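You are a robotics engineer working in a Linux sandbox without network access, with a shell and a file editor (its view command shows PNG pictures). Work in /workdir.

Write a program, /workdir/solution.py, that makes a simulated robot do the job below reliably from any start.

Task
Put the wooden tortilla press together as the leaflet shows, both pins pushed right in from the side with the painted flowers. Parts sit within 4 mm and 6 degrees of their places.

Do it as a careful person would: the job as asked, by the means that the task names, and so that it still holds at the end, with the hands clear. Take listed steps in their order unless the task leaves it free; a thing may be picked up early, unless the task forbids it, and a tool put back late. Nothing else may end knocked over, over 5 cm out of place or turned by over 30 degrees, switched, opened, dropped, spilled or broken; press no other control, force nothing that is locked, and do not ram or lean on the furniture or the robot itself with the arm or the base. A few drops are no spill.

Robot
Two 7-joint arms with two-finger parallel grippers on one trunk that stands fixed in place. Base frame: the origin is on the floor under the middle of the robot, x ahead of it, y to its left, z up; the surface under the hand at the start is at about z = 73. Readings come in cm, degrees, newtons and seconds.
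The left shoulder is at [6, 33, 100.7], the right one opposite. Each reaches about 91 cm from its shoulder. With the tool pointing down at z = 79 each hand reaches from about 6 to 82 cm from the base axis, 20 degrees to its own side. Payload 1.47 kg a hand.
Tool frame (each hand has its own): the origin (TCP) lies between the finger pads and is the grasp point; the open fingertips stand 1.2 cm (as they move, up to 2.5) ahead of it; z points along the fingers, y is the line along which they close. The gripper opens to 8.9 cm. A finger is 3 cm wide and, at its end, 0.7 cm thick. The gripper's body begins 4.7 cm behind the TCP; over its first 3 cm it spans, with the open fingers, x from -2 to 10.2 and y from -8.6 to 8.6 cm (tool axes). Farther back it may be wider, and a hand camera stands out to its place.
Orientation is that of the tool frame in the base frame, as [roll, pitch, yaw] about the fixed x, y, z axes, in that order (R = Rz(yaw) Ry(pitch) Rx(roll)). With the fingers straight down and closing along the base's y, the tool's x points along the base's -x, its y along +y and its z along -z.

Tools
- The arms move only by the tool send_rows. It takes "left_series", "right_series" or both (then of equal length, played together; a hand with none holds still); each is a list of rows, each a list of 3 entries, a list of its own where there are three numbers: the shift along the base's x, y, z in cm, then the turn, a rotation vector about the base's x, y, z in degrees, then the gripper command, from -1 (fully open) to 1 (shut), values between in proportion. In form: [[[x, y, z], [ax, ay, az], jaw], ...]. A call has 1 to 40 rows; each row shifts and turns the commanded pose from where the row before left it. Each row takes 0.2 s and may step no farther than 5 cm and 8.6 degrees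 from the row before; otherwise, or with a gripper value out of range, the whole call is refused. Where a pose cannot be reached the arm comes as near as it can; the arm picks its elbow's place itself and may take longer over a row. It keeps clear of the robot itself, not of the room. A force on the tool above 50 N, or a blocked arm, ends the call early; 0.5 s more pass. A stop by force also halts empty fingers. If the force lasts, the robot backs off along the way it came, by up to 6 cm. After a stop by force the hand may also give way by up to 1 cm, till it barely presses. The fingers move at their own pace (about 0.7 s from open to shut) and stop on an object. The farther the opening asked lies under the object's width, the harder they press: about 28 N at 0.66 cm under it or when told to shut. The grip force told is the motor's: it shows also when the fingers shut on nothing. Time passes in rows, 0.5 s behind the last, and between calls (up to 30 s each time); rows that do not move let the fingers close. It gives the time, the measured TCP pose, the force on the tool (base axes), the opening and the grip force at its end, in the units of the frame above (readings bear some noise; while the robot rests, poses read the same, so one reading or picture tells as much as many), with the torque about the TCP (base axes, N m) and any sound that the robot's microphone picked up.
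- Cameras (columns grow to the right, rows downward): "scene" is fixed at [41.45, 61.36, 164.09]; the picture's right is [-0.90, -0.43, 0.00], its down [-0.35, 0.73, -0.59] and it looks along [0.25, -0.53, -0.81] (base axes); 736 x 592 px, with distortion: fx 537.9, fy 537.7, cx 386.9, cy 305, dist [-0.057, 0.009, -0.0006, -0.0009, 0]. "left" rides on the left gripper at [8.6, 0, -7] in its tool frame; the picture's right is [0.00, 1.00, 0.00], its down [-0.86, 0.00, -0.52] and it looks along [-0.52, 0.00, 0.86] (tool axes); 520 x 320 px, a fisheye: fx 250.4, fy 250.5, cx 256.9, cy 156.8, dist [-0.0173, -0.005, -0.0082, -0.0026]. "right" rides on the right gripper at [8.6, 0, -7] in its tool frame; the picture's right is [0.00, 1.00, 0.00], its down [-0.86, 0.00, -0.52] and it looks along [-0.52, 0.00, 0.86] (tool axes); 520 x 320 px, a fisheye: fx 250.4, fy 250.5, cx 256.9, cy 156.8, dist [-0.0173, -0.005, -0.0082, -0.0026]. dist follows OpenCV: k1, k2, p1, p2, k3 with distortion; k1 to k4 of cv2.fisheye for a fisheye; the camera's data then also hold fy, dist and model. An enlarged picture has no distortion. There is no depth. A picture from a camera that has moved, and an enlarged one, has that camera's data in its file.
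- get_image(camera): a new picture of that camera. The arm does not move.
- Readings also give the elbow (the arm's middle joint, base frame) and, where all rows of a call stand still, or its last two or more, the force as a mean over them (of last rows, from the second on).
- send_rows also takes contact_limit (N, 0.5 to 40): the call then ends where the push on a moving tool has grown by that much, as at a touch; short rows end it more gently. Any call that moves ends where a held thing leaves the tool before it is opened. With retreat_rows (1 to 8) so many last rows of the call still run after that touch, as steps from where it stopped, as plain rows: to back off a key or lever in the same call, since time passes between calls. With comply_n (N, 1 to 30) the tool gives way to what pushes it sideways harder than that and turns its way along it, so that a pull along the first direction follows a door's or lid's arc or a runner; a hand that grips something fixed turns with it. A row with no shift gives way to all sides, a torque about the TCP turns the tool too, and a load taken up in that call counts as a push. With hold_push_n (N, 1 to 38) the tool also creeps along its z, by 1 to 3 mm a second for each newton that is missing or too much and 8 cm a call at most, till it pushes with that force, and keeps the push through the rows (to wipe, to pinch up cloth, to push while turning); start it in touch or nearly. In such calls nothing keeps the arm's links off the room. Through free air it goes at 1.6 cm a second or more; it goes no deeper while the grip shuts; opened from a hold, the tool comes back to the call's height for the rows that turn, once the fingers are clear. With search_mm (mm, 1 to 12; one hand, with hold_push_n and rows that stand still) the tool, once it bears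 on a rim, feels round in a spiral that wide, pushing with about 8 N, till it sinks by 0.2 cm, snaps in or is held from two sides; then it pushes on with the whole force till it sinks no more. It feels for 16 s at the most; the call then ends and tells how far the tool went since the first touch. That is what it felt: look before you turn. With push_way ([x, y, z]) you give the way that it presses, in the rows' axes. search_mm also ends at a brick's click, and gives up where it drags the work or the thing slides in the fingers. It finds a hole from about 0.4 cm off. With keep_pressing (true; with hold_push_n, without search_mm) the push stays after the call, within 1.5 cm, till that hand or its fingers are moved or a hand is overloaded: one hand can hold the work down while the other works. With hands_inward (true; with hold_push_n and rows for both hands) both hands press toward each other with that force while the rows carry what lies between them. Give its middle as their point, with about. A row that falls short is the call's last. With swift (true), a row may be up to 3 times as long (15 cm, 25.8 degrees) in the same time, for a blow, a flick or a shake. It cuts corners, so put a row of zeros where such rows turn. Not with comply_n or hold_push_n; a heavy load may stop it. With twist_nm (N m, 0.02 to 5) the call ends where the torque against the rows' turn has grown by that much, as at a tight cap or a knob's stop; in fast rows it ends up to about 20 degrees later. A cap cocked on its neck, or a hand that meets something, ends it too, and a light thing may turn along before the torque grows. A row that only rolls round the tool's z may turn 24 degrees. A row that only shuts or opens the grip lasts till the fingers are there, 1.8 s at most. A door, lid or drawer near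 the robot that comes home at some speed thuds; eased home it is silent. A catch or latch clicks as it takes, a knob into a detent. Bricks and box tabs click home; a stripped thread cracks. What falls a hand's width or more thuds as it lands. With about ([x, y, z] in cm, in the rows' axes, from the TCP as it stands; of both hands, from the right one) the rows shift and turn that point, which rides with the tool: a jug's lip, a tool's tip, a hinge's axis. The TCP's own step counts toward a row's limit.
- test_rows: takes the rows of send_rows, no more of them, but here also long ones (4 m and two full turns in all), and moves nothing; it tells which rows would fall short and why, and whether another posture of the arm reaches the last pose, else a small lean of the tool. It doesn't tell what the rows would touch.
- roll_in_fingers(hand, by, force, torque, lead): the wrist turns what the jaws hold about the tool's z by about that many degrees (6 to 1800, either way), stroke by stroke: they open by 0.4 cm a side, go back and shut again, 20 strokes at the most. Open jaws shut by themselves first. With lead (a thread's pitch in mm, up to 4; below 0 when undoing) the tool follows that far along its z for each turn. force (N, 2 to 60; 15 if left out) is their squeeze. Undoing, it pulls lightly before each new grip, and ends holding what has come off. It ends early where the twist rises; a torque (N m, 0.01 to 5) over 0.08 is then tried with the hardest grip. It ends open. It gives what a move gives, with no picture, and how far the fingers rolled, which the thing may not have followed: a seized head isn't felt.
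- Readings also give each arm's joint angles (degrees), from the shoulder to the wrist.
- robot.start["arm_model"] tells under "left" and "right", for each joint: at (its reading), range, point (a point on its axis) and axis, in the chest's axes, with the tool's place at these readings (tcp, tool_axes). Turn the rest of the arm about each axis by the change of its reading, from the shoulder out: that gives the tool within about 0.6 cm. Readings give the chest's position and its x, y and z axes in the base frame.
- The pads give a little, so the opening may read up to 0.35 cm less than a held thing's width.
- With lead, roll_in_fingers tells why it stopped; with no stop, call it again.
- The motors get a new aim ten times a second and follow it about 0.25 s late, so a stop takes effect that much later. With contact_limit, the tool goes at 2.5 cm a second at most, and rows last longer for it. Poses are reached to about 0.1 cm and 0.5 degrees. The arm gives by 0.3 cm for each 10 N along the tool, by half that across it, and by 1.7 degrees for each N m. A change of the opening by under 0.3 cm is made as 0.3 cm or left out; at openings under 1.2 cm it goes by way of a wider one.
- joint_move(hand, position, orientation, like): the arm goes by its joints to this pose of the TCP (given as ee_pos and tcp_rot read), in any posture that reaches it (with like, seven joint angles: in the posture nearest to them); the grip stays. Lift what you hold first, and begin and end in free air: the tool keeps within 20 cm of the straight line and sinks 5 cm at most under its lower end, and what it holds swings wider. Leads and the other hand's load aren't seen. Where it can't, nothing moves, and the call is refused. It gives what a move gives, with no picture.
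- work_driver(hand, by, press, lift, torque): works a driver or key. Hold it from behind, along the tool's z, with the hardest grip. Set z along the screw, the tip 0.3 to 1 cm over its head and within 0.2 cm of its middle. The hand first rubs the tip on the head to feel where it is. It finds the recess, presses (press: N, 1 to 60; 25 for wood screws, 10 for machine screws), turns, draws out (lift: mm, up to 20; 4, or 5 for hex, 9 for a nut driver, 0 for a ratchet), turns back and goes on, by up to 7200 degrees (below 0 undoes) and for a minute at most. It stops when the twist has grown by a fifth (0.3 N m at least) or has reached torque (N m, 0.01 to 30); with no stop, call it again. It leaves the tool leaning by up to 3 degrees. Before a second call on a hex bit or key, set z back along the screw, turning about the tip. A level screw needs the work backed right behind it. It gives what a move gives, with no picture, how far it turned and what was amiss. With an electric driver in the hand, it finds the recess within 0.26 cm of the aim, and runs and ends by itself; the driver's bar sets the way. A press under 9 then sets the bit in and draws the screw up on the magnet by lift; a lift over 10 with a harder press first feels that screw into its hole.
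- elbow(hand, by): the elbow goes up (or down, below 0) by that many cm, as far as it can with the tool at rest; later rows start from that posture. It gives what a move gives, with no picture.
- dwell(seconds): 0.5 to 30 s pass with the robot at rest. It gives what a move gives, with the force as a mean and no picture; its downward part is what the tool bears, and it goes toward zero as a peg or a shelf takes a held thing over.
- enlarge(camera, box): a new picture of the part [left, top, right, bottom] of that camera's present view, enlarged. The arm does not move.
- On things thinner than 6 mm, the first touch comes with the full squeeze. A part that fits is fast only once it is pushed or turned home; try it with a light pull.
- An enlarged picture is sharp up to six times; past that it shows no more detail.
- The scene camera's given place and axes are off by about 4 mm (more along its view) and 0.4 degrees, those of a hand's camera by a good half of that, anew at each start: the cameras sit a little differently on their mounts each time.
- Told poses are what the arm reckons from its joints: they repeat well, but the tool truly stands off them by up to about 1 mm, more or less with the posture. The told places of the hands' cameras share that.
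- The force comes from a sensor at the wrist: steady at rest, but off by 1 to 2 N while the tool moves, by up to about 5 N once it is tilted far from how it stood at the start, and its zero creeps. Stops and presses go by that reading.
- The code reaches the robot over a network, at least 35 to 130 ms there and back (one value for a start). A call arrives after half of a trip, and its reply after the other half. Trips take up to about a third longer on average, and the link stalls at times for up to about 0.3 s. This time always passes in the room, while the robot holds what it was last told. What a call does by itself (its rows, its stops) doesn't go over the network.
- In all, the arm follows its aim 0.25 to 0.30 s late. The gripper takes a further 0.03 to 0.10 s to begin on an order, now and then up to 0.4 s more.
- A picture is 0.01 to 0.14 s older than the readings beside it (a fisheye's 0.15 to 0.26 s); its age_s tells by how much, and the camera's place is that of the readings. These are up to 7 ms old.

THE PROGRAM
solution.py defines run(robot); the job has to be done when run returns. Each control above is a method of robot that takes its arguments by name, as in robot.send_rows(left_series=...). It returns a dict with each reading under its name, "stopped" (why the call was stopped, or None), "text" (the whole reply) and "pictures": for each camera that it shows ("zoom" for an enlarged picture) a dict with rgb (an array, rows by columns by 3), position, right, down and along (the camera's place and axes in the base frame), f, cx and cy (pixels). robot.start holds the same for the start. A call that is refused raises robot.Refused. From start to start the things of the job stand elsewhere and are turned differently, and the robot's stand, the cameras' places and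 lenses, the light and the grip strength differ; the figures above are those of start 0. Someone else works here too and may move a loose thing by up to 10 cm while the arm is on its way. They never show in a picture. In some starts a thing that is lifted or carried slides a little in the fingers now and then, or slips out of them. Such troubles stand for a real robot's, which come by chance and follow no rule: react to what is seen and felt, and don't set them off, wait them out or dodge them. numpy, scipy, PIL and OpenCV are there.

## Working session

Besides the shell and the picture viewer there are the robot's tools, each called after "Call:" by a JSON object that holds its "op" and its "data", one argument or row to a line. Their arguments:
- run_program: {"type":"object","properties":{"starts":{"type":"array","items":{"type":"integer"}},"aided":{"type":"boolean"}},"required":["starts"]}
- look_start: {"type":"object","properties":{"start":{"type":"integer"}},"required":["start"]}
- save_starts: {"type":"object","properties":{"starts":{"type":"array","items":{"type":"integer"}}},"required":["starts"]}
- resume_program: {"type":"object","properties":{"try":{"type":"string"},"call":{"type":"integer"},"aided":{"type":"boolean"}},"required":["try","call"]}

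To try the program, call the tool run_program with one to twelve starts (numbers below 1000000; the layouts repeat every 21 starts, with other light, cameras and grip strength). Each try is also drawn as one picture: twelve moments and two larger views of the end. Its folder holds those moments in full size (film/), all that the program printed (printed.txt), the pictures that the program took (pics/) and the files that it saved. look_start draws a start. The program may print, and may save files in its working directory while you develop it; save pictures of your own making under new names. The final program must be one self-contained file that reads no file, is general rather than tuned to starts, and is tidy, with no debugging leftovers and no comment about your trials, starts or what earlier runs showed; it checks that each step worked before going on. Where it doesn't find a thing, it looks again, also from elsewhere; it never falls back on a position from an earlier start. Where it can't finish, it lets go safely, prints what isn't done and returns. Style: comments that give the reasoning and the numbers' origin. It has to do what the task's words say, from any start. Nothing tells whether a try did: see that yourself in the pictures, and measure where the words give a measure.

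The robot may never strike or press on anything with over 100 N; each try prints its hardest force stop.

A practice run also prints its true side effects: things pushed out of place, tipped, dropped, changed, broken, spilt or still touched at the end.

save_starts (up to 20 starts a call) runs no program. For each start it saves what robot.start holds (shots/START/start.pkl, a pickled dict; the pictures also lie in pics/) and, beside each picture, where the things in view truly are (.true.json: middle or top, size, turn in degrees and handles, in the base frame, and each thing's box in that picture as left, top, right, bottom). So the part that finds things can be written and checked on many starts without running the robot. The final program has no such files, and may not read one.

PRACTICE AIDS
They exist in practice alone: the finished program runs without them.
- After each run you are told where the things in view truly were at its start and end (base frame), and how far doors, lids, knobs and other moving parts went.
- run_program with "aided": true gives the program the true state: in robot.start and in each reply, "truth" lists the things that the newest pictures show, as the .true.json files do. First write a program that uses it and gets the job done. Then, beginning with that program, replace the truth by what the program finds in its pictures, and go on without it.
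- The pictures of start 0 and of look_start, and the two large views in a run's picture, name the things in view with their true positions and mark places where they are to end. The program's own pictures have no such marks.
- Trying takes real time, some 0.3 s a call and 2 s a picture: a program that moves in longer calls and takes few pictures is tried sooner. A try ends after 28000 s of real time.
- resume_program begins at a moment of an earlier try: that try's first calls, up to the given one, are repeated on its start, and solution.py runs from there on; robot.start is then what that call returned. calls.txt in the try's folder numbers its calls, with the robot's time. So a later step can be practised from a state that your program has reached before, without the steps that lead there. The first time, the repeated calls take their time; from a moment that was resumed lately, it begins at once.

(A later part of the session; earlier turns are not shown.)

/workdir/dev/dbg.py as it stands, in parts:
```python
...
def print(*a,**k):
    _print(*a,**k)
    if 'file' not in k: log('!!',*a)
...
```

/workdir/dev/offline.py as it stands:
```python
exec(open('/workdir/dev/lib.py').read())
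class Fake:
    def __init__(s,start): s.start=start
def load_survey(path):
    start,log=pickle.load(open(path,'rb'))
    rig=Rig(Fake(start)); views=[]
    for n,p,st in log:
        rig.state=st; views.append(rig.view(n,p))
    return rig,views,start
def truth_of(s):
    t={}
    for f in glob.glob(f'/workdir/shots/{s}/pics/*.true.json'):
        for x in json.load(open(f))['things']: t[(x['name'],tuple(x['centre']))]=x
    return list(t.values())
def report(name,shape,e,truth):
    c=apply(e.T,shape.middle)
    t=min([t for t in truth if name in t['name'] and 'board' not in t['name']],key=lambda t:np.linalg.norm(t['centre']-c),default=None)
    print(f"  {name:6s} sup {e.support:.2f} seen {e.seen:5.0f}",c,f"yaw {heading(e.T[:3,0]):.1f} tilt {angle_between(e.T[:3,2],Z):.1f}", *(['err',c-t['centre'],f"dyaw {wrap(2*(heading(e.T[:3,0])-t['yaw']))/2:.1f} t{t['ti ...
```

```bash
cd /workdir; cat dev/src/70_job.py; cat dev/dbg.py
```

```text
# --------------------------------------------------------------------------
# The job
# --------------------------------------------------------------------------

TOUCH = 6.0               # N; well over the 1 to 2 N that the sensor is off in motion
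PUSHES = (8, 8, 11, 14)   # N, try by try
GENTLE = 4.5              # N; pushed sideways with 5.5 N or more, the loose base slides away
MOST_MOVES = 50           # eight parts, a few stopovers, and room for mishaps
MOST_SURVEYS = 4          # in a row, before a part counts as gone


class Job:
    def __init__(self, robot):
        self.rig = Rig(robot)
        self.bench = Bench(self.rig)
        self.planner = Planner(self.bench)

    def work(self):
        """Takes the steps in their order. After any trouble it frees the hand and goes on."""
        bench, move, surveys = self.bench, None, 0
        for left in range(MOST_MOVES, -3, -1):
            try:
                if move:
                    self.free_hand(move)
                    move = None
                step = next(iter(bench.open_steps()), None)
                if left <= 0 or surveys > MOST_SURVEYS or not step:
                    for arm in self.rig.arms:
                        bench.park(arm)
                    if step or self.inspect():
                        return
                elif bench.changed or all(part.kind is not step.kind for part in bench.loose_parts()):
                    surveys += 1
                    bench.survey()
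                else:
                    move = self.planner.next_move(step)
                    surveys = 0
                    bench.park(self.rig.other(move.arm))
                    if self.pick(move):
                        self.install(move) if move.step else self.put_down(move, move.to)
                    move = None
            except (Trouble, self.rig.robot.Refused) as trouble:
                print(f"Trying again: {trouble}.")

    def inspect(self):
        """With the hands away, sees from both sides that all is still in its place."""
        bench = self.bench
        outline = np.vstack([apply(part.T, part.shape.corners) for part in bench.parts])
        views = [self.rig.zoom(arm, outline) for arm in self.rig.arms]
        base = loose(BASE, bench.press, (0.4, 0.4, 0.1), (0.1, 0.1, 1.5))
        fit(views, [base], bench.things(), 0.5, [view.wobble for view in views])
        bench.move_press(base.T)
        bench.confirm(views, bench.parts)
        return not bench.open_steps()

    # ---- taking and leaving

    def pick(self, move):
        """Takes the part, unless a closer look calls for a new plan."""
        bench, arm, part, grasp = self.bench, move.arm, move.part, move.grasp
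        bench.travel(arm, shifted(part.T @ grasp.T, HOVER * Z), grasp.width + SLACK)
        view = self.rig.look(arm.name)
        bench.confirm([view, self.rig.look("scene")], bench.loose_parts())
        if bench.changed:
            raise Trouble("a part has been moved")
        estimate = loose(part.shape, part.T, (0.3, 0.3, 0.08), (1, 1, 5))
        fit([view], [estimate], bench.screens(part), 0.4)
        if estimate.support < SEEN_WELL:
            bench.lose(part)
            raise Trouble(f"the {part.kind.name} isn't where it was")
        part.T = estimate.T
        bench.settle(part)
        tool = part.T @ grasp.T
        if gap(move.origin @ grasp.T, tool)[0] > 0.6:
            return False
        move.origin = part.T
        arm.go(shifted(tool, (HOVER - 1) * Z))
        if not arm.go(tool, contact_limit=TOUCH):
            arm.fingers(0)
        if not self.holds(move):
            arm.failures.append(tool)
            self.let_go(move)
            bench.lose(part)
            raise Trouble(f"the fingers didn't get hold of the {part.kind.name}")
        arm.load, arm.grip = part, inv(grasp.T)
        for step in bench.open_steps():
            if step.kind is part.kind and step.begun(inv(bench.press) @ part.T):
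                # It sticks in the press, and comes out the way it went in.
                tool = shifted(tool, (bench.press @ step.goal - part.T)[:3, 3]
                               - (step.stroke + 1) * bench.press[:3, :3] @ step.way)
                if arm.go(tool, 0.5, contact_limit=PUSHES[-1]):
                    self.let_go(move)
                    raise Trouble(f"the {step.text} is stuck")
        arm.go(shifted(tool, (HOVER - 3) * Z))
        self.see_load(move, [self.rig.look(arm.name)])
        return True

    def holds(self, move):
        # The pads give by up to 0.35 cm.
        return -0.38 < move.arm.opening - move.grasp.width < 0.25

    def see_load(self, move, views):
        """Fits the held part as it was taken, and if that won't do, as it may have slid."""
        arm, part = move.arm, move.part
        if not self.holds(move):
            raise Trouble(f"the {part.kind.name} has slipped out")
        tool, others, pads = arm.T, self.bench.screens(part), apply(arm.T, 1.2 * Z)
        droop = unit(tool[:3, 1] * (np.cross(apply(part.T, part.shape.middle) - pads, -Z) @ tool[:3, 1]))

        def fitted(guess, slide, turn):
            # The pads centre and square the part; it can only slide and turn between them.
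            held = Estimate(guess, (slide, 0.12, slide), (0.4, turn, 0.4), apply(inv(guess), pads), tool[:3, :3], part.shape)
            fit(views, [held], others, 0.3)
            return held

        best = unmoved = fitted(tool @ move.taken, 0.15, 0.7)
        for angle, slide in itertools.product((0, 6, 14, 25), (0, 0.5, 1.0, 1.5, 2.0, 2.5, 3.0, -0.5)):
            if best.support > 0.85:
                break
            held = fitted(pose(pads - slide * Z, angle * droop) @ pose(-pads) @ tool @ move.taken, 0.3, 3)
            if held.support > max(best.support + 0.01, unmoved.support + 0.07):
                best = held
            if slide < 0 and best.support > 0.7:
                break
        if best.support < SEEN_WELL:
            raise Trouble(f"the {part.kind.name} isn't to be seen in the fingers")
        arm.grip = inv(tool) @ best.T
        if best is not unmoved:
            move.taken = arm.grip
        return best

    def put_down(self, move, place):
        arm = move.arm
        self.bench.travel(arm, shifted(place @ inv(arm.grip), 3.5 * Z))
        self.see_load(move, [self.rig.look(arm.name)])
        arm.go(shifted(place @ inv(arm.grip), -0.4 * Z), step=0.3, contact_limit=4)
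        if not self.holds(move):
            raise Trouble(f"the {move.part.kind.name} has slipped out")
        self.let_go(move)
        self.bench.settle(move.part)

    def let_go(self, move, back=0 * Z):
        arm = move.arm
        if arm.load:
            arm.load.T, arm.load = arm.T @ arm.grip, None
        arm.fingers(max(move.grasp.width + SLACK, min(arm.opening + 0.6, FULL_OPENING)))
        clear = shifted(arm.T, back)
        arm.follow(glide(arm.T, clear, 1) + glide(clear, shifted(clear, HOVER * Z), 1.5))

    def free_hand(self, move):
        """Leaves the hand empty after a move that has failed."""
        bench, arm, part = self.bench, move.arm, move.part
        if not arm.load:
            return
        if arm.opening > 0.5:
            try:
                self.see_load(move, [self.rig.look(arm.name)])
                place = self.planner.place_to_leave(move)
                if place is not None:
                    return self.put_down(move, place)
            except Trouble:
                pass
        if arm.opening > 0.5:
            # However it hangs, there is room for it where it came from.
            tool = move.origin @ move.grasp.T
            bench.travel(arm, shifted(tool, HOVER * Z))
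            arm.go(tool, contact_limit=4)
            self.let_go(move)
        arm.load = None
        bench.lose(part)

    # ---- putting into the press

    def measure(self, move):
        """Fits the part and the press in the same close-ups, from above and from the side:
        their distance then owes nothing to how the cameras or the arms really stand.
        Gives the part's estimate and those of the parts at its hinge."""
        bench, rig, arm, part, step = self.bench, self.rig, move.arm, move.part, move.step
        hinge = apply(bench.press @ step.goal, list(itertools.product((-3, 3), (-4, 4), (-step.goal[2, 3], 2))))
        skin = apply(part.T, part.shape.skin)
        near = skin[np.linalg.norm(part.shape.skin, axis=1) < (5 if part.shape.radius > 10 else 10)]
        side = rig.zoom(rig.other(arm), np.vstack([hinge, skin, apply(bench.press, BASE.corners)]))
        views = [rig.look(arm.name), rig.zoom(arm, np.vstack([hinge, near])),
                 side, rig.zoom(rig.other(arm), np.vstack([hinge, near]))]
        views[-1].wobble = side.wobble
        # The base can slide and turn on the board, but not rise or tip.
        bench.move_press(pose([*bench.press[:2, 3], bench.site[2, 3]], Z * heading(bench.press[:3, 0])))
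        base = loose(BASE, bench.press, (0.4, 0.4, 0.12), (0.15, 0.15, 1.5))
        others = {other: Estimate(other.T, 0.05, 0.6, shape=other.shape, carrier=base) for other in bench.hinge(step)}
        fit(views, [base, *others.values()], bench.things(*others), 0.5, [side.wobble])
        if base.support < 0.25:
            bench.changed = True
            raise Trouble("the base has been moved")
        bench.move_press(base.T)
        estimate = self.see_load(move, views) if arm.load else loose(part.shape, part.T, 0.3, 3)
        fit(views, [estimate, base, *others.values()], bench.things(part, *others), 0.1 if arm.load else 0.4, [side.wobble])
        bench.move_press(base.T)
        if arm.load:
            arm.grip = inv(arm.T) @ estimate.T
        return estimate, others

    def install(self, move):
        bench, arm, step, part = self.bench, move.arm, move.step, move.part
        place, play = inv(bench.press) @ move.to, np.zeros(3)

        def way():
            return bench.press[:3, :3] @ step.way

        def tool(back, aside=0 * Z):
            return bench.press @ shifted(place, play + aside - back * step.way) @ inv(arm.grip)

        def line_up():
            for left in (3, 2, 1, 0):
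                _, others = self.measure(move)
                if step.kind not in (SHORT, TALL):
                    offsets = [bench.press[:3, :3].T @ (seen.T - other.T)[:3, 3] for other, seen in others.items()]
                    play[:2] = np.mean(offsets, 0)[:2]
                if self.planner.cost_as_held(move, bench.press @ place, step) == np.inf:
                    raise Trouble(f"the {step.text} has shifted too far in the fingers")
                back, entry = tool(step.stroke + 2), tool(step.stroke + 0.6)
                miss = ((entry - arm.T) @ arm.grip @ np.r_[step.tip, 1])[:3]
                if not left or (np.linalg.norm(np.cross(way(), miss)) < 0.06 and gap(arm.T, entry)[0] < 0.3):
                    return
                # Back and forth in one call: the joints then stick the same way as in the push.
                arm.follow(glide(arm.T, back, 1.5, 4) + glide(back, entry, 0.5) + [entry], contact_limit=TOUCH)

        def left():
            return (tool(0) - arm.T)[:3, 3] @ way()

        def shake_in(back, push):
            # A chamfer locks on a rim by friction; 7 mm of advance in small circles shake it past.
            arm.follow([tool(back - 0.022 * k, apply(turned(step.way, 45 * k), 0.03 * min(k, 32 - k, 4) * X))
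                        for k in range(33)], contact_limit=push)

        def feed_pin(push):
            # Only the short shakes are firm, at each of its three holes, so the base can't be shoved far.
            free, load = arm.force, 0
            for _ in range(4):
                arm.go(tool(-0.3), 0.3, contact_limit=GENTLE - load)
                if left() > 0.45:
                    shake_in(left(), push)
                load = max((free - arm.force) @ way(), 0)
                if left() < 0.45 or load > GENTLE - 1.5:
                    return

        bench.travel(arm, shifted(tool(step.stroke + 2), (3 + 2 * step.way[2]) * Z))
        for push in PUSHES:
            line_up()
            if step.kind is PIN_KIND:
                feed_pin(push)
            else:
                if step.kind in (SHORT, TALL):
                    shake_in(step.stroke + 0.2, push)
                arm.go(tool(-0.2), 0.3, contact_limit=push)
            if not self.holds(move):
                raise Trouble(f"the {step.text} has slipped out")
            if left() < 0.45:
                break
            arm.go(shifted(arm.T, (left() - step.stroke - 1.5) * way()), 0.5)
        else:
            arm.failures.append(tool(0))
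            raise Trouble(f"the {step.text} doesn't go in")
        self.let_go(move, -way() * [1, 1, 0])
        part.T = bench.press @ place
        self.check_place(move, place)

    def check_place(self, move, place):
        """Sees that the part sits in its place with the fingers gone, and pushes it home if need be."""
        bench, part, step = self.bench, move.part, move.step
        for pushes_left in (2, 1, 0):
            estimate, _ = self.measure(move)
            if estimate.support < SEEN_WELL:
                bench.lose(part)
                raise Trouble(f"the {step.text} isn't to be seen in its place")
            part.T, goal = estimate.T, bench.press @ place
            if (step.off(inv(bench.press) @ part.T) < 0.6 * ALLOWED).all():
                part.T, part.step = goal, step
                return
            if not pushes_left or step.kind not in (SHORT, TALL, PIN_KIND):
                raise Trouble(f"the {step.text} doesn't sit in its place")
            self.push_home(move, goal)

    def push_home(self, move, goal):
        """Pushes on the part's end with the fingers shut."""
        arm, part, way = move.arm, move.part, self.bench.press[:3, :3] @ move.step.way
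        ready = goal @ move.grasp.T
        while min(clearances(hand_shape(0), ready, [(part.shape, part.T), (part.shape, goal)])) < 0.5:
            ready = shifted(ready, -0.2 * way)
        over = shifted(ready, HOVER * Z)
        arm.follow(glide(arm.T, over, 1.5) + [over] * 3, 0)
        arm.go(ready, contact_limit=TOUCH)
        arm.go(shifted(ready, (gap(part.T, goal)[0] + 1) * way), 0.2, contact_limit=PUSHES[2])
        arm.follow(glide(arm.T, ready, 1) + glide(ready, over, 1.5))
        part.T = goal


def run(robot):
    job = Job(robot)
    job.work()
    undone = [step.text for step in job.bench.open_steps()]
    print("Not done: " + ", ".join(undone) + "." if undone else "The press is together.")


# ======================= DEV ONLY =======================
import pickle, time, traceback
np.set_printoptions(precision=2,suppress=True,linewidth=200)
LOG=open('log.txt','w'); NPIC=[0]
def log(*a): print(*a,file=LOG,flush=True)
def draw(view,bodies,hide,scale=1):
    im=cv2.resize(view.picture['rgb'][:,:,::-1],None,fx=scale,fy=scale,interpolation=cv2.INTER_CUBIC)
    for shape,T in bodies:
        if len(shape.points):
            e=Edges(view,loose(shape,T,1,1),hide,0.05)
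            if not e.count: continue
            good=((np.abs(e.misses()[0])<np.hypot(0.05*e.scale,.9)[:,None])*e.weight).max(1)>.15
            for u,g in zip(e.pixels,good): cv2.circle(im,(int((u[0]+.5)*scale),int((u[1]+.5)*scale)),0,(0,255,0) if g else (255,0,255),-1)
    return im
def sheet(views,bodies,name):
    ims=[draw(v,bodies,bodies) for v in views]; h=max(i.shape[0] for i in ims)
    NPIC[0]+=1; f=f'd{NPIC[0]:03d}_{name}.jpg'
    cv2.imwrite(f,np.hstack([np.pad(i,((0,h-i.shape[0]),(0,0),(0,0))) for i in ims]),[1,93]); return f
def p6(T): return np.r_[T[:3,3],rotvec(T)]
class Spy:
    def __init__(s,r): s.r=r; s.start=r.start; s.Refused=r.Refused; s.n=0; s.pics=[]; CUR['spy']=s; s.truth=list(r.start.get('truth') or [])
    def __getattr__(s,name):
        def call(**k):
            s.n+=1; r=getattr(s.r,name)(**k)
            if r.get('truth'):
                new=r['truth']; s.truth=new+[t for t in s.truth if all(np.linalg.norm(np.subtract(t['centre'],u['centre']))>.01 for u in new)][:12]
            if name in('get_image','enlarge'):
                for key,p in r['pictures'].items():
                    s.pics.append({**{a:b for a,b in p.items() if a!='rgb'},'key':key}); p['idx']=len(s.pics)-1
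            if name not in('get_image','enlarge','test_rows'):
                h=k.get('hand') or ('left' if 'left_series' in k else 'right'); rows=k.get(h+'_series',[])
                o={a:b for a,b in k.items() if 'series' not in a}
                extra=[l for l in r['text'].split('\n') if not l.startswith(('left_','right_','time','chest','left joints','right joints'))]
                log(f"   #{s.n} t{r['time']:.0f} {name} {h[0]} n{len(rows)} {o} at",np.array(r[h+'_ee_pos']),'F',np.array(r[h+'_ft_force']),'M',np.array(r[h+'_moment']),'w',r[h+'_gripper_width'],'J',np.array(r[h+'_joint angles']).round().astype(int),'STOP' if r['stopped'] else '',' | '.join(extra)[:300])
            elif name=='test_rows' and 'fall short' in r['text']: log('   test_rows:',r['text'][:300])
            return r
        return call
def wrap_method(cls,name,after=None,before=None):
    f=getattr(cls,name)
    def g(self,*a,**k):
        if before: before(self,*a,**k)
        r=f(self,*a,**k)
        if after: after(self,r,*a,**k)
        return r
    setattr(cls,name,g)
CUR={}; FITS=[]
_fit=fit
def fit(views,targets,*a,**k):
    _fit(views,targets,*a,**k); FITS.append([views,targets]); del FITS[:-400]
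    if len(FITS)>1: FITS[-2][0]=None
def last_fit(p):
    return next((e for _,ts in FITS[::-1] for e in ts if e.shape is p.shape and gap(e.T,p.T,p.shape.middle)[0]<.7),Estimate(SAME,0,0))
def after_plan(self,m,step):
    CUR['move']=m
    log(f"== {step.text}: {m.part.kind.name} {m.arm.name} cost {m.cost-REGRASP:.1f} w{m.grasp.width} from",m.part.T[:3,3],'to',m.to[:3,3],'final' if m.step else 'stopover','tilt %.0f'%angle_between((m.part.T@m.grasp.T)[:3,2],-Z))
wrap_method(Planner,'next_move',after_plan)
def off6(b,step,T):
    D=inv(b.press@step.goal)@T
    return p6(D@(turned(Z,180) if D[0,0]<0 else SAME))
def terr(b,part,T):
    c=apply(T,part.shape.middle); n=part.kind.name.split()[0]
    return next((c-t['centre'] for t in b.rig.robot.truth if n in t['name'] and np.linalg.norm(c-t['centre'])<2.5),'?')
def after_measure(self,r,m):
    held,others=r; views=FITS[-1][0]; base=FITS[-1][1][1]; b=self.bench; arm,step,part=m.arm,m.step,m.part
    f=sheet(views,b.screens(part,*others)+[(e.shape,e.T) for e in (held,*others.values())],'meas')
    log(f"  meas {f[:4]} sup {held.support:.2f}/{held.seen:.0f} base {base.support:.2f}",*(['slip',p6(arm.grip@m.grasp.T)] if arm.load else ['free']),'off',off6(b,step,held.T),'err',terr(b,part,held.T),*[f'{off6(b,p.step,e.T)[:3]}{e.support:.1f}' for p,e in others.items()])
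def after_understand(self,r,views):
    log('== survey',self.surveys,'base',self.press[:3,3],'%.1f'%heading(self.press[:3,0]),sheet(views[-1:],self.screens(),'surv'))
    for p in self.parts:
        if p.step is None: log('  ',p.kind.name,*(['LOST'] if p.T is None else [apply(p.T,p.shape.middle),'tilt %.0f'%angle_between(p.T[:3,2],Z),'sup %.2f'%last_fit(p).support,'err',terr(self,p,p.T)]))
wrap_method(Bench,'understand',after_understand)
_print=print
def print(*a,**k):
    _print(*a,**k)
    if 'file' not in k: log('!!',*a)
wrap_method(Job,'measure',after_measure)
wrap_method(Job,'pick',lambda self,r,m: r and log('  picked slip',p6(m.arm.grip@m.grasp.T)))
wrap_method(Bench,'confirm',lambda self,r,views,parts: log('  confirm',sheet(views[-2:],self.screens(),'conf'),*[f'{p.kind.name[:2]}:'+('LOST' if p.T is None else '%.2f/%d'%(last_fit(p).support,last_fit(p).seen)) for p in parts]))
SNAPS=[]
def snap(kind,b,m=None,**extra):
    rig=b.rig; P=b.parts
    SNAPS.append(dict(kind=kind,site=b.site,press=b.press,parts=[(p.T,STEPS.index(p.step) if p.step else None) for p in P],
        cams={n:(c.white,c.mount.x) for n,c in rig.cameras.items()},state={k:v for k,v in rig.state.items() if k not in('pictures','truth')},
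        arms=[(P.index(a.load) if a.load else None,a.grip) for a in rig.arms],npic=len(rig.robot.pics),n=rig.robot.n,d=NPIC[0]+1,
        move=m and (P.index(m.part),m.arm.name,m.grasp.T,m.grasp.width,m.to,STEPS.index(m.step) if m.step else None,m.origin),**extra))
def snap_truth(*a,**k): SNAPS[-1]['truth']=CUR['spy'].truth
wrap_method(Job,'measure',snap_truth,lambda self,m: snap('measure',self.bench,m))
wrap_method(Bench,'understand',lambda self,r,v:log('  mounts',*[c.mount.x for c in self.rig.cameras.values()]),lambda self,views: snap('survey',self,views=[(v.picture['idx'],v.state) for v in views],truth=CUR['spy'].truth))
wrap_method(Rig,'view',lambda self,r,*a: setattr(r,'state',{k:v for k,v in self.state.items() if k not in('pictures','truth')}))
_run=run
def run(robot):
    t0=time.process_time()
    try: _run(Spy(robot))
    except Exception as e:
        log(traceback.format_exc()); print('EXC',repr(e)[:150])
    pickle.dump((SNAPS,CUR['spy'].pics,{k:v for k,v in robot.start.items() if k!='pictures'},{n:{a:b for a,b in p.items() if a!='rgb'} for n,p in robot.start['pictures'].items()}),open('snaps.pkl','wb'))
    log('cpu',time.process_time()-t0)
```

```bash
cd /workdir; ls runs | tail -12; cat dev/show.sh dev/brief.sh; cat dev/replay.py; cat dev/ev.py; grep -n "#8[0-9] \|#7[6-9] " runs/018_start8/log.txt | cut -c1-220; grep -n "picked\|==" runs/018_start8/log.txt | head -30 | cut -c1-200
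```

```text
013_start5
014_start3
014_start5
015_start5
016_start3
016_start5
017_start3
017_start5
018_start0
018_start17
018_start2
018_start8
#!/bin/bash
# show.sh run [from-pattern] : compact log
sed -n "/${2:-==}/,\$p" /workdir/runs/$1/log.txt | sed -E 's/send_rows //; s/ \{\}//; s/ +/ /g; s/\[ /[/g; s/ \]/]/g; s/the force on the tool changed by as much.*/TOUCH/; s/ spread \[[^]]*\]//; s/ M \[[^]]*\]//; s/ J \[[^]]*\]//' | cut -c1-${3:-260}
#!/bin/bash
# brief.sh run from to width
/workdir/dev/show.sh $1 "${2:-== far short}" 400 | sed "/${3:-zzzz}/q" | grep -v "^ #.*[0-9] $\|confirm\|mounts\| elbow " | grep -v "^ \(short\|tall\|pin\|lever\|plate\) [a-z]* *\[" | sed "s/{'contact_limit': \([0-9.]*\)}/c\1/; s/STOP stopped in row/STOP/; s/([a-z]* hand)//; s/ err .*//; s/; the commanded.*//; s/ meas / /" | cut -c1-${4:-170}
# offline replay of snapshots recorded by dbg.py
exec(open('/workdir/dev/lib.py').read())
FITS=[]
_fit=fit
def fit(views,targets,*a,**k):
    _fit(views,targets,*a,**k); FITS.append([views,targets]); del FITS[:-400]
    if len(FITS)>1: FITS[-2][0]=None
class Run:
    def __init__(s,name):
        s.dir='/workdir/runs/'+name; s.snaps,s.pics,s.start,sp=pickle.load(open(s.dir+'/snaps.pkl','rb'))
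        s.files=[f for f in sorted(glob.glob(s.dir+'/pics/*.png'),key=lambda f:int(f.split('/')[-1].split('_')[0])) if not f.split('/')[-1].startswith('000')]
        s.start['pictures']={n:{**p,'rgb':cv2.imread(f'{s.dir}/pics/000_{n}.png')[:,:,::-1].copy()} for n,p in sp.items()}
        assert len(s.files)==len(s.pics),(len(s.files),len(s.pics))
    def pic(s,k): return {**s.pics[k],'rgb':cv2.imread(s.files[k])[:,:,::-1].copy()}
    def get_image(s,**k): s.k+=1; return {'pictures':{s.pics[s.k-1]['key']:s.pic(s.k-1)}}
    def enlarge(s,**k):
        if s.old and s.k==s.k0+3: return {'pictures':{'zoom':s.pic(s.k0)}}
        return s.get_image()
    def job(s,sn):
        j=Job(s); b=j.bench; s.k=s.k0=sn['npic']; s.old='/017_' in s.dir; j.rig.state=sn['state']; b.site,b.press=sn['site'],sn['press']; b.changed=False; j.left=0
        for p,(T,st) in zip(b.parts,sn['parts']): p.T=T; p.step=None if st is None else STEPS[st]
        for n,(w,x) in sn['cams'].items(): c=j.rig.cameras[n]; c.white=w; c.mount.move(x)
        for a,(l,g) in zip(j.rig.arms,sn['arms']): a.load=None if l is None else b.parts[l]; a.grip=g
        m=None
        if sn['move']:
            p,a,T,w,to,st,o=sn['move']; m=Move(0,b.parts[p],getattr(j.rig,a),Grasp(T,w),to,None if st is None else STEPS[st]); m.origin=o
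        return j,m
    def views(s,j,sn):
        out=[]
        for k,st in sn['views']: j.rig.state=st; out.append(j.rig.view(s.pics[k]['key'],s.pic(k)))
        return out
def p6(T): return np.r_[T[:3,3],rotvec(T)]
def off6(b,step,T):
    D=inv(b.press@step.goal)@T
    return p6(D@(turned(Z,180) if D[0,0]<0 else SAME))
def terr(truth,part,T):
    c=apply(T,part.shape.middle); n=part.kind.name.split()[0]
    return min([c-t['centre'] for t in truth if n in t['name']]+[np.full(3,99.)],key=np.linalg.norm)
# ev.py run [first last] : chained offline replay of the measures of a run
exec(open('/workdir/dev/replay.py').read())
import os
def tfirst(truth,name,c,r=2.5):
    for t in truth:
        if name in t['name'] and np.linalg.norm(c-t['centre'])<r: return np.array(t['centre'])
    return np.full(3,np.nan)
def evaluate(name,lo=0,hi=999,pics=False,verbose=True):
    R=Run(name); press=None; grip=None; key=None; out=[]
    for sn in R.snaps:
        if sn['kind']!='measure' or not lo<=sn['d']<=hi: continue
        j,m=R.job(sn); b=j.bench; arm=m.arm
        to=inv(b.press)@m.to
        b.move_press(press if press is not None else (b.site if not lo else b.press)); 
        k=(sn['move'][0],m.origin.tobytes())
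        if arm.load:
            arm.grip,m.taken=grip if k==key else (inv(m.grasp.T),)*2
        key=k; t0=time.process_time()
        try: e,others=j.measure(m)
        except Trouble as t:
            print(sn['d'],m.step.text,'TROUBLE',t); continue
        dt=time.process_time()-t0
        press,grip=b.press,(arm.grip,m.taken)
        c=apply(e.T,m.part.shape.middle); cb=apply(b.press,BASE.middle)
        tb=tfirst(sn['truth'],'base',cb); rel=b.press[:3,:3].T@((c-cb)-(tfirst(sn['truth'],m.part.kind.name.split()[0],c)-tb))
        views,base=FITS[-1][0],FITS[-1][1][1]
        s=p6(arm.grip@m.grasp.T) if arm.load else off6(b,m.step,e.T)
        out.append((m.step.kind.name,bool(arm.load),rel,s,e.support))
        if verbose: print(f"{sn['d']:2d} {m.step.text[:10]:10s} {arm.name[0]} {e.support:.2f}/{e.seen:3.0f} b{base.support:.2f}",'slip' if arm.load else 'off ',s,'rel',rel,'base',(cb-tb).round(2),rotvec(b.press@inv(b.site)).round(1),' '.join(f'{o.support:.1f}' for o in others.values()),'%.1fs'%dt)
        if pics:
            bodies=b.screens(m.part,*others)+[(x.shape,x.T) for x in (e,*others.values())]
            ims=[draw(v,bodies) for v in views]; h=max(i.shape[0] for i in ims)
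            cv2.imwrite(f"/tmp/ev_{name}_{sn['d']}.png",np.hstack([np.pad(i,((0,h-i.shape[0]),(0,0),(0,0))) for i in ims]))
    return out
def summary(out):
    for kind in ('short post','tall post','plate','lever','pin'):
        for held in (True,False):
            r=np.array([o[2] for o in out if o[0]==kind and o[1]==held]); s=np.array([o[3] for o in out if o[0]==kind and o[1]==held])
            if len(r): print(f'{kind:10s}','held' if held else 'free',len(r),'rel mean',np.nanmean(r,0),'sd',np.nanstd(r,0),'rot rms',np.sqrt((s[:,3:]**2).mean(0)),'sup min %.2f'%min(o[4] for o in out if o[0]==kind and o[1]==held))
if __name__=='__main__':
    a=sys.argv
    summary(evaluate(a[1],*map(int,a[2:4]),pics=len(a)>2,verbose=not os.environ.get('Q')))
51:   #76 t142 send_rows r n2 {} at [ 76.98 -32.01  89.76] F [-0.1  0.2  0.1] M [-0.03 -0.02 -0.01] w 3.07 J [ -15   48   28   64  -26   63 -155]  
52:   #77 t145 send_rows r n6 {'contact_limit': 6.0} at [ 76.91 -32.07  83.66] F [0. 0. 0.] M [ 0.   -0.01  0.  ] w 3.07 J [ -15   52   26   69  -28   55 -154]  
53:   #78 t146 send_rows r n1 {} at [ 76.9  -32.08  83.64] F [-0.2 -0.1  0. ] M [ 0.02 -0.03  0.  ] w 1.79 J [ -15   52   26   69  -28   55 -154]  
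54:   #79 t148 send_rows r n4 {} at [ 76.93 -32.01  87.75] F [ 0.   0.  -0.9] M [ 0.01 -0.01 -0.01] w 1.79 J [ -15   49   27   66  -26   60 -154]  
56:   #82 t152 send_rows r n18 {} at [ 34.52 -27.21  86.17] F [-0.3  0.  -0.4] M [ 0.01 -0.04  0.  ] w 1.79 J [ -14  -38   34  167   21   40 -151]  
57:   #83 t153 elbow r n0 {'hand': 'right', 'by': 25} at [ 34.54 -27.22  86.18] F [-0.3  0.1 -0.5] M [-0.01 -0.05  0.  ] w 1.79 J [   5  -33   12  167    0   38 -135]  right hand out of reach, approached as far as the ar
58:   #85 t156 send_rows r n10 {'contact_limit': 4} at [ 34.77 -27.31  83.46] F [ 0.   0.1 -0.4] M [-0.01 -0.01  0.  ] w 1.79 J [   5  -24   10  166    0   35 -137]  
59:   #86 t157 send_rows r n1 {} at [ 34.77 -27.32  83.46] F [-0.1  0.1 -0.1] M [-0.01 -0.02  0.  ] w 3.17 J [   5  -24    9  166    1   35 -138]  
60:   #87 t159 send_rows r n6 {} at [ 34.73 -27.32  90.46] F [-0.3  0.1 -0.2] M [-0.01 -0.04  0.  ] w 3.17 J [   6  -35    7  160    1   52 -139]  
62:   #89 t167 send_rows r n33 {} at [ 86.33 -34.88  83.2 ] F [0.  0.2 0.2] M [-0.03  0.02 -0.02] w 3.17 J [ 1 60 -4 60  0 30  6]  
20:== survey 1 base [65.67 -0.16 77.31] -89.8 d002_surv.jpg
30:== far short post: short post right cost 2.1 w3.0 from [ 64.53 -21.83  79.81] to [68.13 11.14 80.73] final tilt 20
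38:  picked slip [ 0.    0.02 -0.09  0.05 -0.09 -0.03]
48:== near short post: tall post right cost 0.1 w1.8 from [ 77.2  -32.03  82.51] to [ 34.79 -27.3   81.61] stopover tilt 10
55:  picked slip [-0.09 -0.02 -0.1  -0.09 -0.02  0.01]
61:== near short post: short post right cost 13.0 w3.0 from [ 89.76 -35.28  73.89] to [32.81  0.78 73.91] stopover tilt 30
69:  picked slip [-0.01 -0.12 -0.05  0.03  0.16 -0.07]
75:== near short post: short post right cost 7.3 w3.0 from [32.82  0.8  73.89] to [34.68 -0.3  78.91] stopover tilt 40
101:== survey 2 base [65.7  -0.15 77.31] -89.6 d011_surv.jpg
110:== near short post: short post right cost 7.3 w3.0 from [32.82  0.8  73.89] to [34.68 -0.3  78.91] stopover tilt 40
118:  picked slip [ 0.07 -0.11 -0.06 -0.14  0.21  0.17]
123:== near short post: short post left cost 0.3 w1.8 from [34.75 -0.34 78.91] to [63.13 11.14 80.71] final tilt 10
135:  picked slip [ 0.02  0.06 -0.04 -0.15  0.03  0.05]
145:== plate: plate left cost 0.2 w3.0 from [72.21 36.65 77.31] to [65.57 10.98 80.7 ] final tilt 0
153:  picked slip [-0.05 -0.08  0.07 -0.18  0.02 -0.13]
162:== plate's pin: pin right cost 1.3 w2.3 from [ 51.34 -20.25  75.62] to [62.11 10.99 80.63] final tilt 0
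174:  picked slip [-0.22  0.01 -0.67 -0.   22.12 -0.03]
204:== survey 3 base [65.65 -0.15 77.31] -89.7 d023_surv.jpg
211:== plate's pin: pin right cost 1.3 w2.3 from [ 51.24 -20.17  75.62] to [62.2  11.14 80.71] final tilt 0
219:  picked slip [-0.05  0.03  0.05 -0.    0.07 -0.03]
232:== far tall post: tall post right cost 1.8 w1.8 from [77.75 -3.39 82.51] to [ 68.49 -11.4   83.38] final tilt 20
239:  picked slip [ 0.03  0.02 -0.06  0.21  0.05 -0.07]
253:== near tall post: tall post right cost 7.4 w1.8 from [ 25.66 -22.09  74.49] to [ 31.68 -10.55  74.52] stopover tilt 15
260:  picked slip [-0.02 -0.16 -0.15 -0.04  0.48 -0.27]
265:== near tall post: tall post right cost 4.3 w1.8 from [ 31.69 -10.5   74.49] to [ 63.33 -11.35  83.4 ] final tilt 50
272:  picked slip [-0.01 -0.13 -0.   -0.23 -0.03  0.18]
282:== lever: lever right cost 0.5 w3.0 from [50.88 17.19 75.2 ] to [ 65.81 -11.33  83.35] final tilt 0
290:  picked slip [-0.04 -0.01  0.01 -0.    0.2  -0.14]
299:== lever's pin: pin right cost 1.7 w2.3 from [ 51.36 -27.26  75.62] to [ 62.42 -11.32  83.39] final tilt 0
307:  picked slip [-0.05  0.03  0.02 -0.    0.11 -0.07]
```

```bash
cd /workdir; dev/show.sh 018_start17 "== survey 1" 200 | head -12; dev/show.sh 018_start17 "== lever:" 200 | head -48; cat dev/sub.py; cat dev/t3.py
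```

```text
== survey 1 base [65.7 -0.25 77.31] -90.1 d002_surv.jpg
 short post [71.76 -29.34 77.66] tilt 0 sup 0.93 err [-0.04 -0.04 0.06]
 short post [79.03 -6.66 77.66] tilt 0 sup 0.88 err [-0.07 -0.06 0.06]
 plate [66.93 32.28 76.31] tilt 0 sup 0.86 err [0.03 -0.12 0.01]
 pin [54.18 -20.28 75.63] tilt 0 sup 0.89 err [0.08 0.02 0.03]
 tall post [66.86 -32.34 79.01] tilt 0 sup 0.94 err [-0.04 -0.04 0.01]
 tall post [75.17 -20.24 79.01] tilt 0 sup 0.88 err [-0.03 -0.04 0.01]
 lever [43.83 7.06 74.68] tilt 11 sup 0.74 err [-0.07 -0.04 -0.12]
 pin [54.17 -27.18 75.63] tilt 0 sup 0.86 err [0.07 0.12 0.03]
 mounts [0.29 0.03 -0.63 -0.06 -0.06 -0.18] [-0.03 0.09 -0.49 -0.05 -0.02 -0.19] [-0.13 -0.14 -0.45 0.1 0.17 0.03]
== far short post: short post right cost 2.4 w3.0 from [79.03 -6.66 79.81] to [68.22 11.04 80.71] final tilt 30
 #46 t112 r n26 at [78.54 -7.13 87.77] F [0.2 0.1 -0.1] w 4.28 
== lever: lever right cost 1.3 w3.0 from [45.3 20.4 74.94] to [66.09 -11.53 83.23] final tilt 11
 #317 t535 r n23 at [45.15 13.78 84.2] F [0. -0.3 0.] w 4.28 
 confirm d034_conf.jpg le:0.67/56 pi:0.97/7
 #320 t537 r n2 at [44.63 13.92 83.09] F [-0.1 -0.4 0.1] w 4.28 
 #321 t540 r n5 {'contact_limit': 6.0} at [44.71 13.94 77.06] F [0. -0.1 0.2] w 4.28 
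 #322 t542 r n1 at [44.82 14. 77.52] F [-0.4 -1.3 5.6] w 3.28 
 #323 t543 r n1 at [44.85 13.99 77.48] F [-0.1 -0.2 0.] w 4.28 
 #324 t545 r n6 at [44.72 13.99 84.09] F [-0.2 -0.3 -0.2] w 4.28 
!! Trying again: the fingers didn't get hold of the lever.
 #326 t554 r n40 at [32.1 -43.18 103.02] F [0.1 0.2 0.1] w 4.28 
 #327 t556 r n6 at [30.99 -48.23 102.97] F [0.4 0.1 -0.2] w 4.28 
 #328 t557 elbow r n0 {'hand': 'right', 'by': 25} at [30.99 -48.24 102.98] F [0.2 0. -0.2] w 4.28 right hand out of reach, approached as far as the arm can: row 1
 #329 t558 r n1 at [30.99 -48.25 102.98] F [0.2 0. -0.3] w 8.83 
 #331 t567 l n40 at [34.61 24.16 103.01] F [-0.5 0. 1.2] w 8.88 
 #332 t570 l n11 at [35.22 19.24 101.23] F [-0.6 -0.1 1.5] w 8.88 
 #335 t573 l n9 at [50.12 11.19 98.32] F [-0.4 -0.1 1.4] w 8.88 
 #338 t576 l n12 at [64.1 32.17 99.26] F [-0.5 -0.2 1.4] w 8.88 
 #341 t580 l n13 at [63.07 8.14 98.2] F [-0.2 0. 1.2] w 8.88 
 #344 t586 l n29 at [64.09 39.16 99.26] F [-0.5 -0.3 1.2] w 8.88 
 #345 t588 elbow l n0 {'hand': 'left', 'by': 25} at [64.16 39.13 99.29] F [-0.4 0. 1.] w 8.88 left hand out of reach, approached as far as the arm can: row 1
 #348 t592 l n17 at [30.96 48.02 102.99] F [-0.3 -0.3 1.3] w 8.88 
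 #349 t594 elbow l n0 {'hand': 'left', 'by': 25} at [31. 48.02 102.98] F [-0.3 -0.4 1.2] w 8.88 left hand out of reach, approached as far as the arm can: row 1
 #351 t603 r n40 at [34.54 -28.71 102.99] F [0.1 -0.3 -0.4] w 8.88 
 #352 t605 r n11 at [35.25 -24.75 101.24] F [0.1 -0.1 0.] w 8.83 
 #353 t606 elbow r n0 {'hand': 'right', 'by': 25} at [35.24 -24.76 101.24] F [0.1 -0.3 -0.1] w 8.83 right hand out of reach, approached as far as the arm can: row 1
 #356 t609 r n9 at [50.07 -16.75 98.25] F [0. -0.2 0.] w 8.83 
 #359 t613 r n12 at [64.04 -37.82 99.31] F [0. -0.2 0.] w 8.83 
 #362 t616 r n13 at [63.08 -13.81 98.2] F [0.1 -0.1 -0.1] w 8.83 
 #365 t623 r n29 at [64.12 -44.77 99.31] F [-0.1 -0.2 0.] w 8.88 
 #366 t625 elbow r n0 {'hand': 'right', 'by': 25} at [64.08 -44.82 99.4] F [0.2 -0.2 0.] w 8.83 right hand out of reach, approached as far as the arm can: row 1
 #369 t629 r n18 at [31.11 -47.85 102.95] F [0.4 0. -0.3] w 8.83 
 #370 t630 elbow r n0 {'hand': 'right', 'by': 25} at [31.1 -47.87 102.95] F [0.4 0. -0.3] w 8.83 right hand out of reach, approached as far as the arm can: row 1
 confirm d035_conf.jpg sh:0.79/66 sh:0.81/51 pl:0.65/719 pi:0.77/45 ta:0.89/87 ta:0.92/115 le:LOST pi:0.89/42
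== survey 3 base [65.71 -0.25 77.31] -90.1 d036_surv.jpg
 lever [43.66 7.13 74.65] tilt 8 sup 0.75 err [-0.04 0.03 -0.05]
 pin [54.17 -27.18 75.63] tilt 0 sup 0.89 err [0.07 0.12 0.03]
 mounts [0.29 0.03 -0.63 -0.06 -0.06 -0.18] [-0.03 0.09 -0.49 -0.05 -0.02 -0.19] [-0.13 -0.14 -0.45 0.1 0.17 0.03]
== lever: lever left cost 2.2 w3.0 from [45.12 20.48 74.84] to [65.68 -11.55 83.41] final tilt 18
 #373 t642 l n24 at [44.64 13.19 84.27] F [-0.4 -0.4 1.8] w 4.33 
 #374 t644 elbow l n0 {'hand': 'left', 'by': 25} at [44.64 13.21 84.3] F [-0.6 -0.4 1.8] w 4.33 left hand out of reach, approached as far as the arm can: row 1
 confirm d037_conf.jpg le:0.68/41 pi:0.98/8
 #377 t645 l n2 at [44.48 13.15 83.34] F [-0.3 -0.5 1.6] w 4.33 
 #378 t649 l n5 {'contact_limit': 6.0} at [44.51 13.11 77.37] F [-0.4 -0.6 1.7] w 4.33 
 #379 t650 l n1 at [44.61 13.13 77.59] F [-1.3 0.9 6.2] w 3.36 
 #380 t652 l n1 at [44.65 13.15 77.56] F [-0.4 -0.3 1.9] w 4.28 
 #381 t653 l n6 at [44.47 13.1 84.4] F [-0.6 -0.6 1.5] w 4.28 
!! Trying again: the fingers didn't get hold of the lever.
 #383 t662 l n40 at [34.69 18.01 101.19] F [-0.3 -0.5 1.8] w 4.28 
def sub(p,*pairs):
    p='/workdir/dev/src/'+p; s=open(p).read()
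    for a,b in zip(pairs[::2],pairs[1::2]):
        assert s.count(a)==1,(p,a,s.count(a)); s=s.replace(a,b)
    open(p,'w').write(s)
def between(p,a,b,new):
    p='/workdir/dev/src/'+p; s=open(p).read(); i=s.index(a); j=s.index(b,i) if b else len(s)
    open(p,'w').write(s[:i]+new+s[j:])
exec(open('/workdir/dev/offline.py').read())
FITS=[]; _fit=fit
def fit(views,targets,*a,**k): _fit(views,targets,*a,**k); FITS.extend(targets)
for d in sys.argv[1:]:
    s=int(d.split('start')[1]); FITS.clear()
    rig,V,start=load_survey(d+'/survey.pkl'); truth=truth_of(s%21)
    t0=time.time(); b=Bench(rig); b.understand(V); o=f'{s} {time.time()-t0:.0f}s base {b.site[:3,3]} {heading(b.press[:3,0]):.1f}:'
    for p in b.parts:
        n=p.kind.name.split()[0]
        if p.T is None: o+=f' LOST {n}'; continue
        e=next(e for e in FITS[::-1] if e.shape is p.shape and gap(e.T,p.T,p.shape.middle)[0]<.7)
        c=apply(p.T,p.shape.middle); t=min([t for t in truth if n in t['name']],key=lambda t:np.linalg.norm(t['centre']-c))
        k=2 if 'post' in p.kind.name else 1
        o+=f" {n[:2]} {e.support:.2f} {np.linalg.norm(c-t['centre'])*10:.1f}mm {wrap(k*(heading(p.T[:3,0])-t['yaw']))/k:.0f}/{angle_between(p.T[:3,2],Z):.0f};"
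    print(o,flush=True)
    pickle.dump((b.site,[p.T for p in b.parts]),open(f'/workdir/dev/tmp/found{s}.pkl','wb'))
```

```bash
cd /workdir; python3 - <<'E'
import json,glob
for s in range(20):
    fs=glob.glob(f'shots/{s}/pics/*scene*.true.json')
    d=json.load(open(fs[0]))
    things=d if isinstance(d,list) else d.get('things',d)
    for t in things:
        if 'lever' in t['name']: print(s,{k:v for k,v in t.items() if k not in('box','name')})
E
```

```text
0 {'centre': [48.0, 11.3, 75.0], 'size': [29.7, 3.0, 2.6], 'yaw': -53.0, 'tilt': 5, 'foot_top_z': [72.7, 77.2]}
1 {'centre': [50.5, 14.5, 75.2], 'size': [29.7, 3.0, 2.6], 'yaw': 72.0, 'tilt': 0, 'foot_top_z': [73.9, 76.5]}
2 {'centre': [38.5, 15.6, 74.3], 'size': [29.7, 3.0, 2.6], 'yaw': -81.0, 'tilt': 0, 'foot_top_z': [73.0, 75.6]}
3 {'centre': [41.4, -1.9, 74.3], 'size': [29.7, 3.0, 2.6], 'yaw': 99.0, 'tilt': 0, 'foot_top_z': [73.0, 75.6]}
4 {'centre': [46.9, -7.5, 75.2], 'size': [29.7, 3.0, 2.6], 'yaw': -66.0, 'tilt': 0, 'foot_top_z': [73.9, 76.5]}
5 {'centre': [42.8, 4.1, 75.0], 'size': [29.7, 3.0, 2.6], 'yaw': 128.0, 'tilt': 4, 'foot_top_z': [73.0, 77.0]}
6 {'centre': [49.7, -0.9, 75.2], 'size': [29.7, 3.0, 2.6], 'yaw': -107.0, 'tilt': 0, 'foot_top_z': [73.9, 76.5]}
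7 {'centre': [31.5, -6.6, 74.3], 'size': [29.7, 3.0, 2.6], 'yaw': -68.0, 'tilt': 0, 'foot_top_z': [73.0, 75.6]}
8 {'centre': [47.9, 4.1, 75.2], 'size': [29.7, 3.0, 2.6], 'yaw': 77.0, 'tilt': 0, 'foot_top_z': [73.9, 76.5]}
9 {'centre': [47.3, 10.1, 75.2], 'size': [29.7, 3.0, 2.6], 'yaw': -78.0, 'tilt': 0, 'foot_top_z': [73.9, 76.5]}
10 {'centre': [34.1, -9.8, 74.3], 'size': [29.7, 3.0, 2.6], 'yaw': 127.0, 'tilt': 0, 'foot_top_z': [73.0, 75.6]}
11 {'centre': [51.1, -2.6, 75.2], 'size': [29.7, 3.0, 2.6], 'yaw': -90.0, 'tilt': 0, 'foot_top_z': [73.9, 76.5]}
12 {'centre': [47.2, 12.1, 75.2], 'size': [29.7, 3.0, 2.6], 'yaw': -110.0, 'tilt': 0, 'foot_top_z': [73.9, 76.5]}
13 {'centre': [42.3, -4.0, 74.8], 'size': [29.7, 3.0, 2.6], 'yaw': 65.0, 'tilt': 6, 'foot_top_z': [72.7, 77.0]}
14 {'centre': [38.1, -7.4, 74.3], 'size': [29.7, 3.0, 2.6], 'yaw': 79.0, 'tilt': 0, 'foot_top_z': [73.0, 75.6]}
15 {'centre': [47.1, -12.4, 75.2], 'size': [29.7, 3.0, 2.6], 'yaw': 75.0, 'tilt': 0, 'foot_top_z': [73.9, 76.5]}
16 {'centre': [43.8, -5.7, 74.9], 'size': [29.7, 3.0, 2.6], 'yaw': -16.0, 'tilt': 3, 'foot_top_z': [72.8, 76.9]}
17 {'centre': [43.9, 7.1, 74.8], 'size': [29.7, 3.0, 2.6], 'yaw': 83.0, 'tilt': 14, 'foot_top_z': [72.7, 76.8]}
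18 {'centre': [43.2, -21.8, 74.6], 'size': [29.7, 3.0, 2.6], 'yaw': -85.0, 'tilt': 7, 'foot_top_z': [72.7, 76.6]}
19 {'centre': [46.3, -2.4, 75.2], 'size': [29.7, 3.0, 2.6], 'yaw': -62.0, 'tilt': 0, 'foot_top_z': [73.9, 76.5]}
```

```bash
cd /workdir; dev/show.sh 018_start17 "#381 " 200 | grep -v " elbow " | tail -32; ls runs/018_start17/*.jpg | tail -12; grep -n -i "lever" runs/018_start17/*.txt | grep -v log.txt | head
```

```text
 meas d041 sup 0.83/125 base 0.50 slip [-0.03 0.01 0.34 -0.4 -0.14 -0.09] off [-0.13 -0.25 6.07 -0.1 -1.53 -0.42] err [-0.03 0.01 0.06] [-0.02 -0.04 0.04]0.9 [-0.02 -0.03 0.05]1.0
 #441 t761 r n5 {'contact_limit': 6.0} at [65.69 -5.92 89.39] F [0.1 -0.1 -1.6] w 3.0 
 meas d042 sup 0.85/128 base 0.59 slip [-0.1 0. 0.3 -0.46 -0.11 -0.03] off [-0.04 -0.09 3.45 -0.21 0.24 -0.36] err [0.02 0.04 0.1] [-0.02 -0.04 0.05]1.0 [-0.02 -0.02 0.05]1.0
 #446 t764 r n5 {'contact_limit': 6.0} at [65.66 -5.96 89.4] F [0.2 0. -1.7] w 3.0 
 meas d043 sup 0.84/129 base 0.60 slip [-0.09 0.01 0.33 -0.52 -0.05 -0.12] off [0.01 -0.06 3.49 -0.15 -0.03 0.09] err [0.02 0.09 0.04] [-0.02 -0.04 0.05]1.0 [-0.02 -0.02 0.05]1.0
 #451 t769 r n14 {'contact_limit': 8} at [65.7 -5.87 86.02] F [-1.8 -0.9 3.2] w 3.0 
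 #452 t770 r n1 at [65.7 -5.87 86.02] F [0. -0.1 -0.2] w 4.35 
 #453 t772 r n6 at [65.68 -5.93 92.77] F [0. 0.1 -0.7] w 4.35 
 meas d044 sup 0.94/141 base 0.50 free off [0.02 0.04 0.03 0.01 0.01 0.09] err [-0.01 0.07 0.02] [0.02 -0.01 0.02]1.0 [0.02 -0.02 0.04]1.0
== lever's pin: pin right cost 1.7 w2.3 from [51.27 -27.3 75.63] to [62.27 -11.34 83.39] final tilt 0
 #459 t782 r n40 at [50.42 -25.84 92.76] F [-0.4 -0.1 -0.1] w 3.64 
 #460 t785 r n8 at [49.34 -27.33 83.87] F [0.1 -0.1 0.] w 3.64 
 confirm d045_conf.jpg pi:0.55/17
 #463 t786 r n2 at [49.14 -27.2 82.79] F [-0.1 -0.2 -0.2] w 3.64 
 #464 t789 r n5 {'contact_limit': 6.0} at [49.23 -27.32 76.87] F [0.1 0. 0.1] w 3.64 
 #465 t790 r n1 at [49.23 -27.31 76.88] F [0. 0. 0.3] w 2.24 
 #466 t792 r n4 at [49.24 -27.23 80.82] F [0. -0.2 -0.7] w 2.24 
 picked slip [-0.02 0.08 0.04 -0. 0.08 -0.18]
 #469 t795 r n10 at [50.32 -11.44 87.64] F [-0.2 -0.3 -0.5] w 2.24 
 meas d046 sup 0.69/33 base 0.49 slip [-0. 0.07 0.01 -0.01 -0.04 -0.15] off [-0.07 -9.97 3.01 -0.04 -0.1 0.19] err [0.13 0.04 0.03] [0.01 -0.02 0.01]0.8 [-0. -0.01 0.02]0.8 [-0.01 0.02 0.03]0.9
 #474 t800 r n7 {'contact_limit': 6.0} at [51.9 -11.48 84.63] F [-0.1 -0.2 -0.5] w 2.24 
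 meas d047 sup 0.76/32 base 0.44 slip [0.01 0.06 0.01 0.01 -0.05 -0.2] off [-0.04 -8.41 -0.02 0.05 -0.08 0.19] err [0.2 -0.01 0.12] [0.02 -0.02 0.01]0.9 [-0.01 -0.02 0.04]0.9 [-0.03 0.02 0.03]0.9
 #479 t809 r n31 {'contact_limit': 4.5} at [60.51 -11.5 84.62] F [0. -0.2 0.1] w 2.24 STOP stopped in row 31 (right hand): TOUCH
 #480 t810 r n1 at [60.51 -11.5 84.62] F [0.2 -0.2 0.] w 3.6 
 #481 t812 r n6 at [59.45 -11.51 91.6] F [0.1 -0.1 -0.1] w 3.6 
 meas d048 sup 0.81/34 base 0.46 free off [-0.01 -0.05 -0.06 -0.72 0.2 -1.33] err [0.14 -0.02 0.06] [-0.01 0.09 0.06]0.9 [-0.01 -0.11 0.01]0.8 [-0.02 0.11 0.06]0.9
 #487 t822 r n40 at [38.94 -37.82 102.99] F [0.6 0.1 0.3] w 3.6 
 #488 t827 r n17 at [30.96 -48.04 102.99] F [0.5 0.1 -0.3] w 3.6 
 #489 t828 r n1 at [30.96 -48.03 102.99] F [0.5 0.1 -0.3] w 8.88 
 confirm d049_conf.jpg sh:0.84/18 sh:0.92/4 pl:0.65/77 pi:0.74/17 ta:0.87/19 ta:0.82/29 le:0.77/78 pi:0.75/17
!! The press is together.
cpu 91.698928337
runs/018_start17/d038_conf.jpg
runs/018_start17/d039_surv.jpg
runs/018_start17/d040_conf.jpg
runs/018_start17/d041_meas.jpg
runs/018_start17/d042_meas.jpg
runs/018_start17/d043_meas.jpg
runs/018_start17/d044_meas.jpg
runs/018_start17/d045_conf.jpg
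runs/018_start17/d046_meas.jpg
runs/018_start17/d047_meas.jpg
runs/018_start17/d048_meas.jpg
runs/018_start17/d049_conf.jpg
runs/018_start17/printed.txt:2:Trying again: the fingers didn't get hold of the lever.
runs/018_start17/printed.txt:3:Trying again: the fingers didn't get hold of the lever.
```

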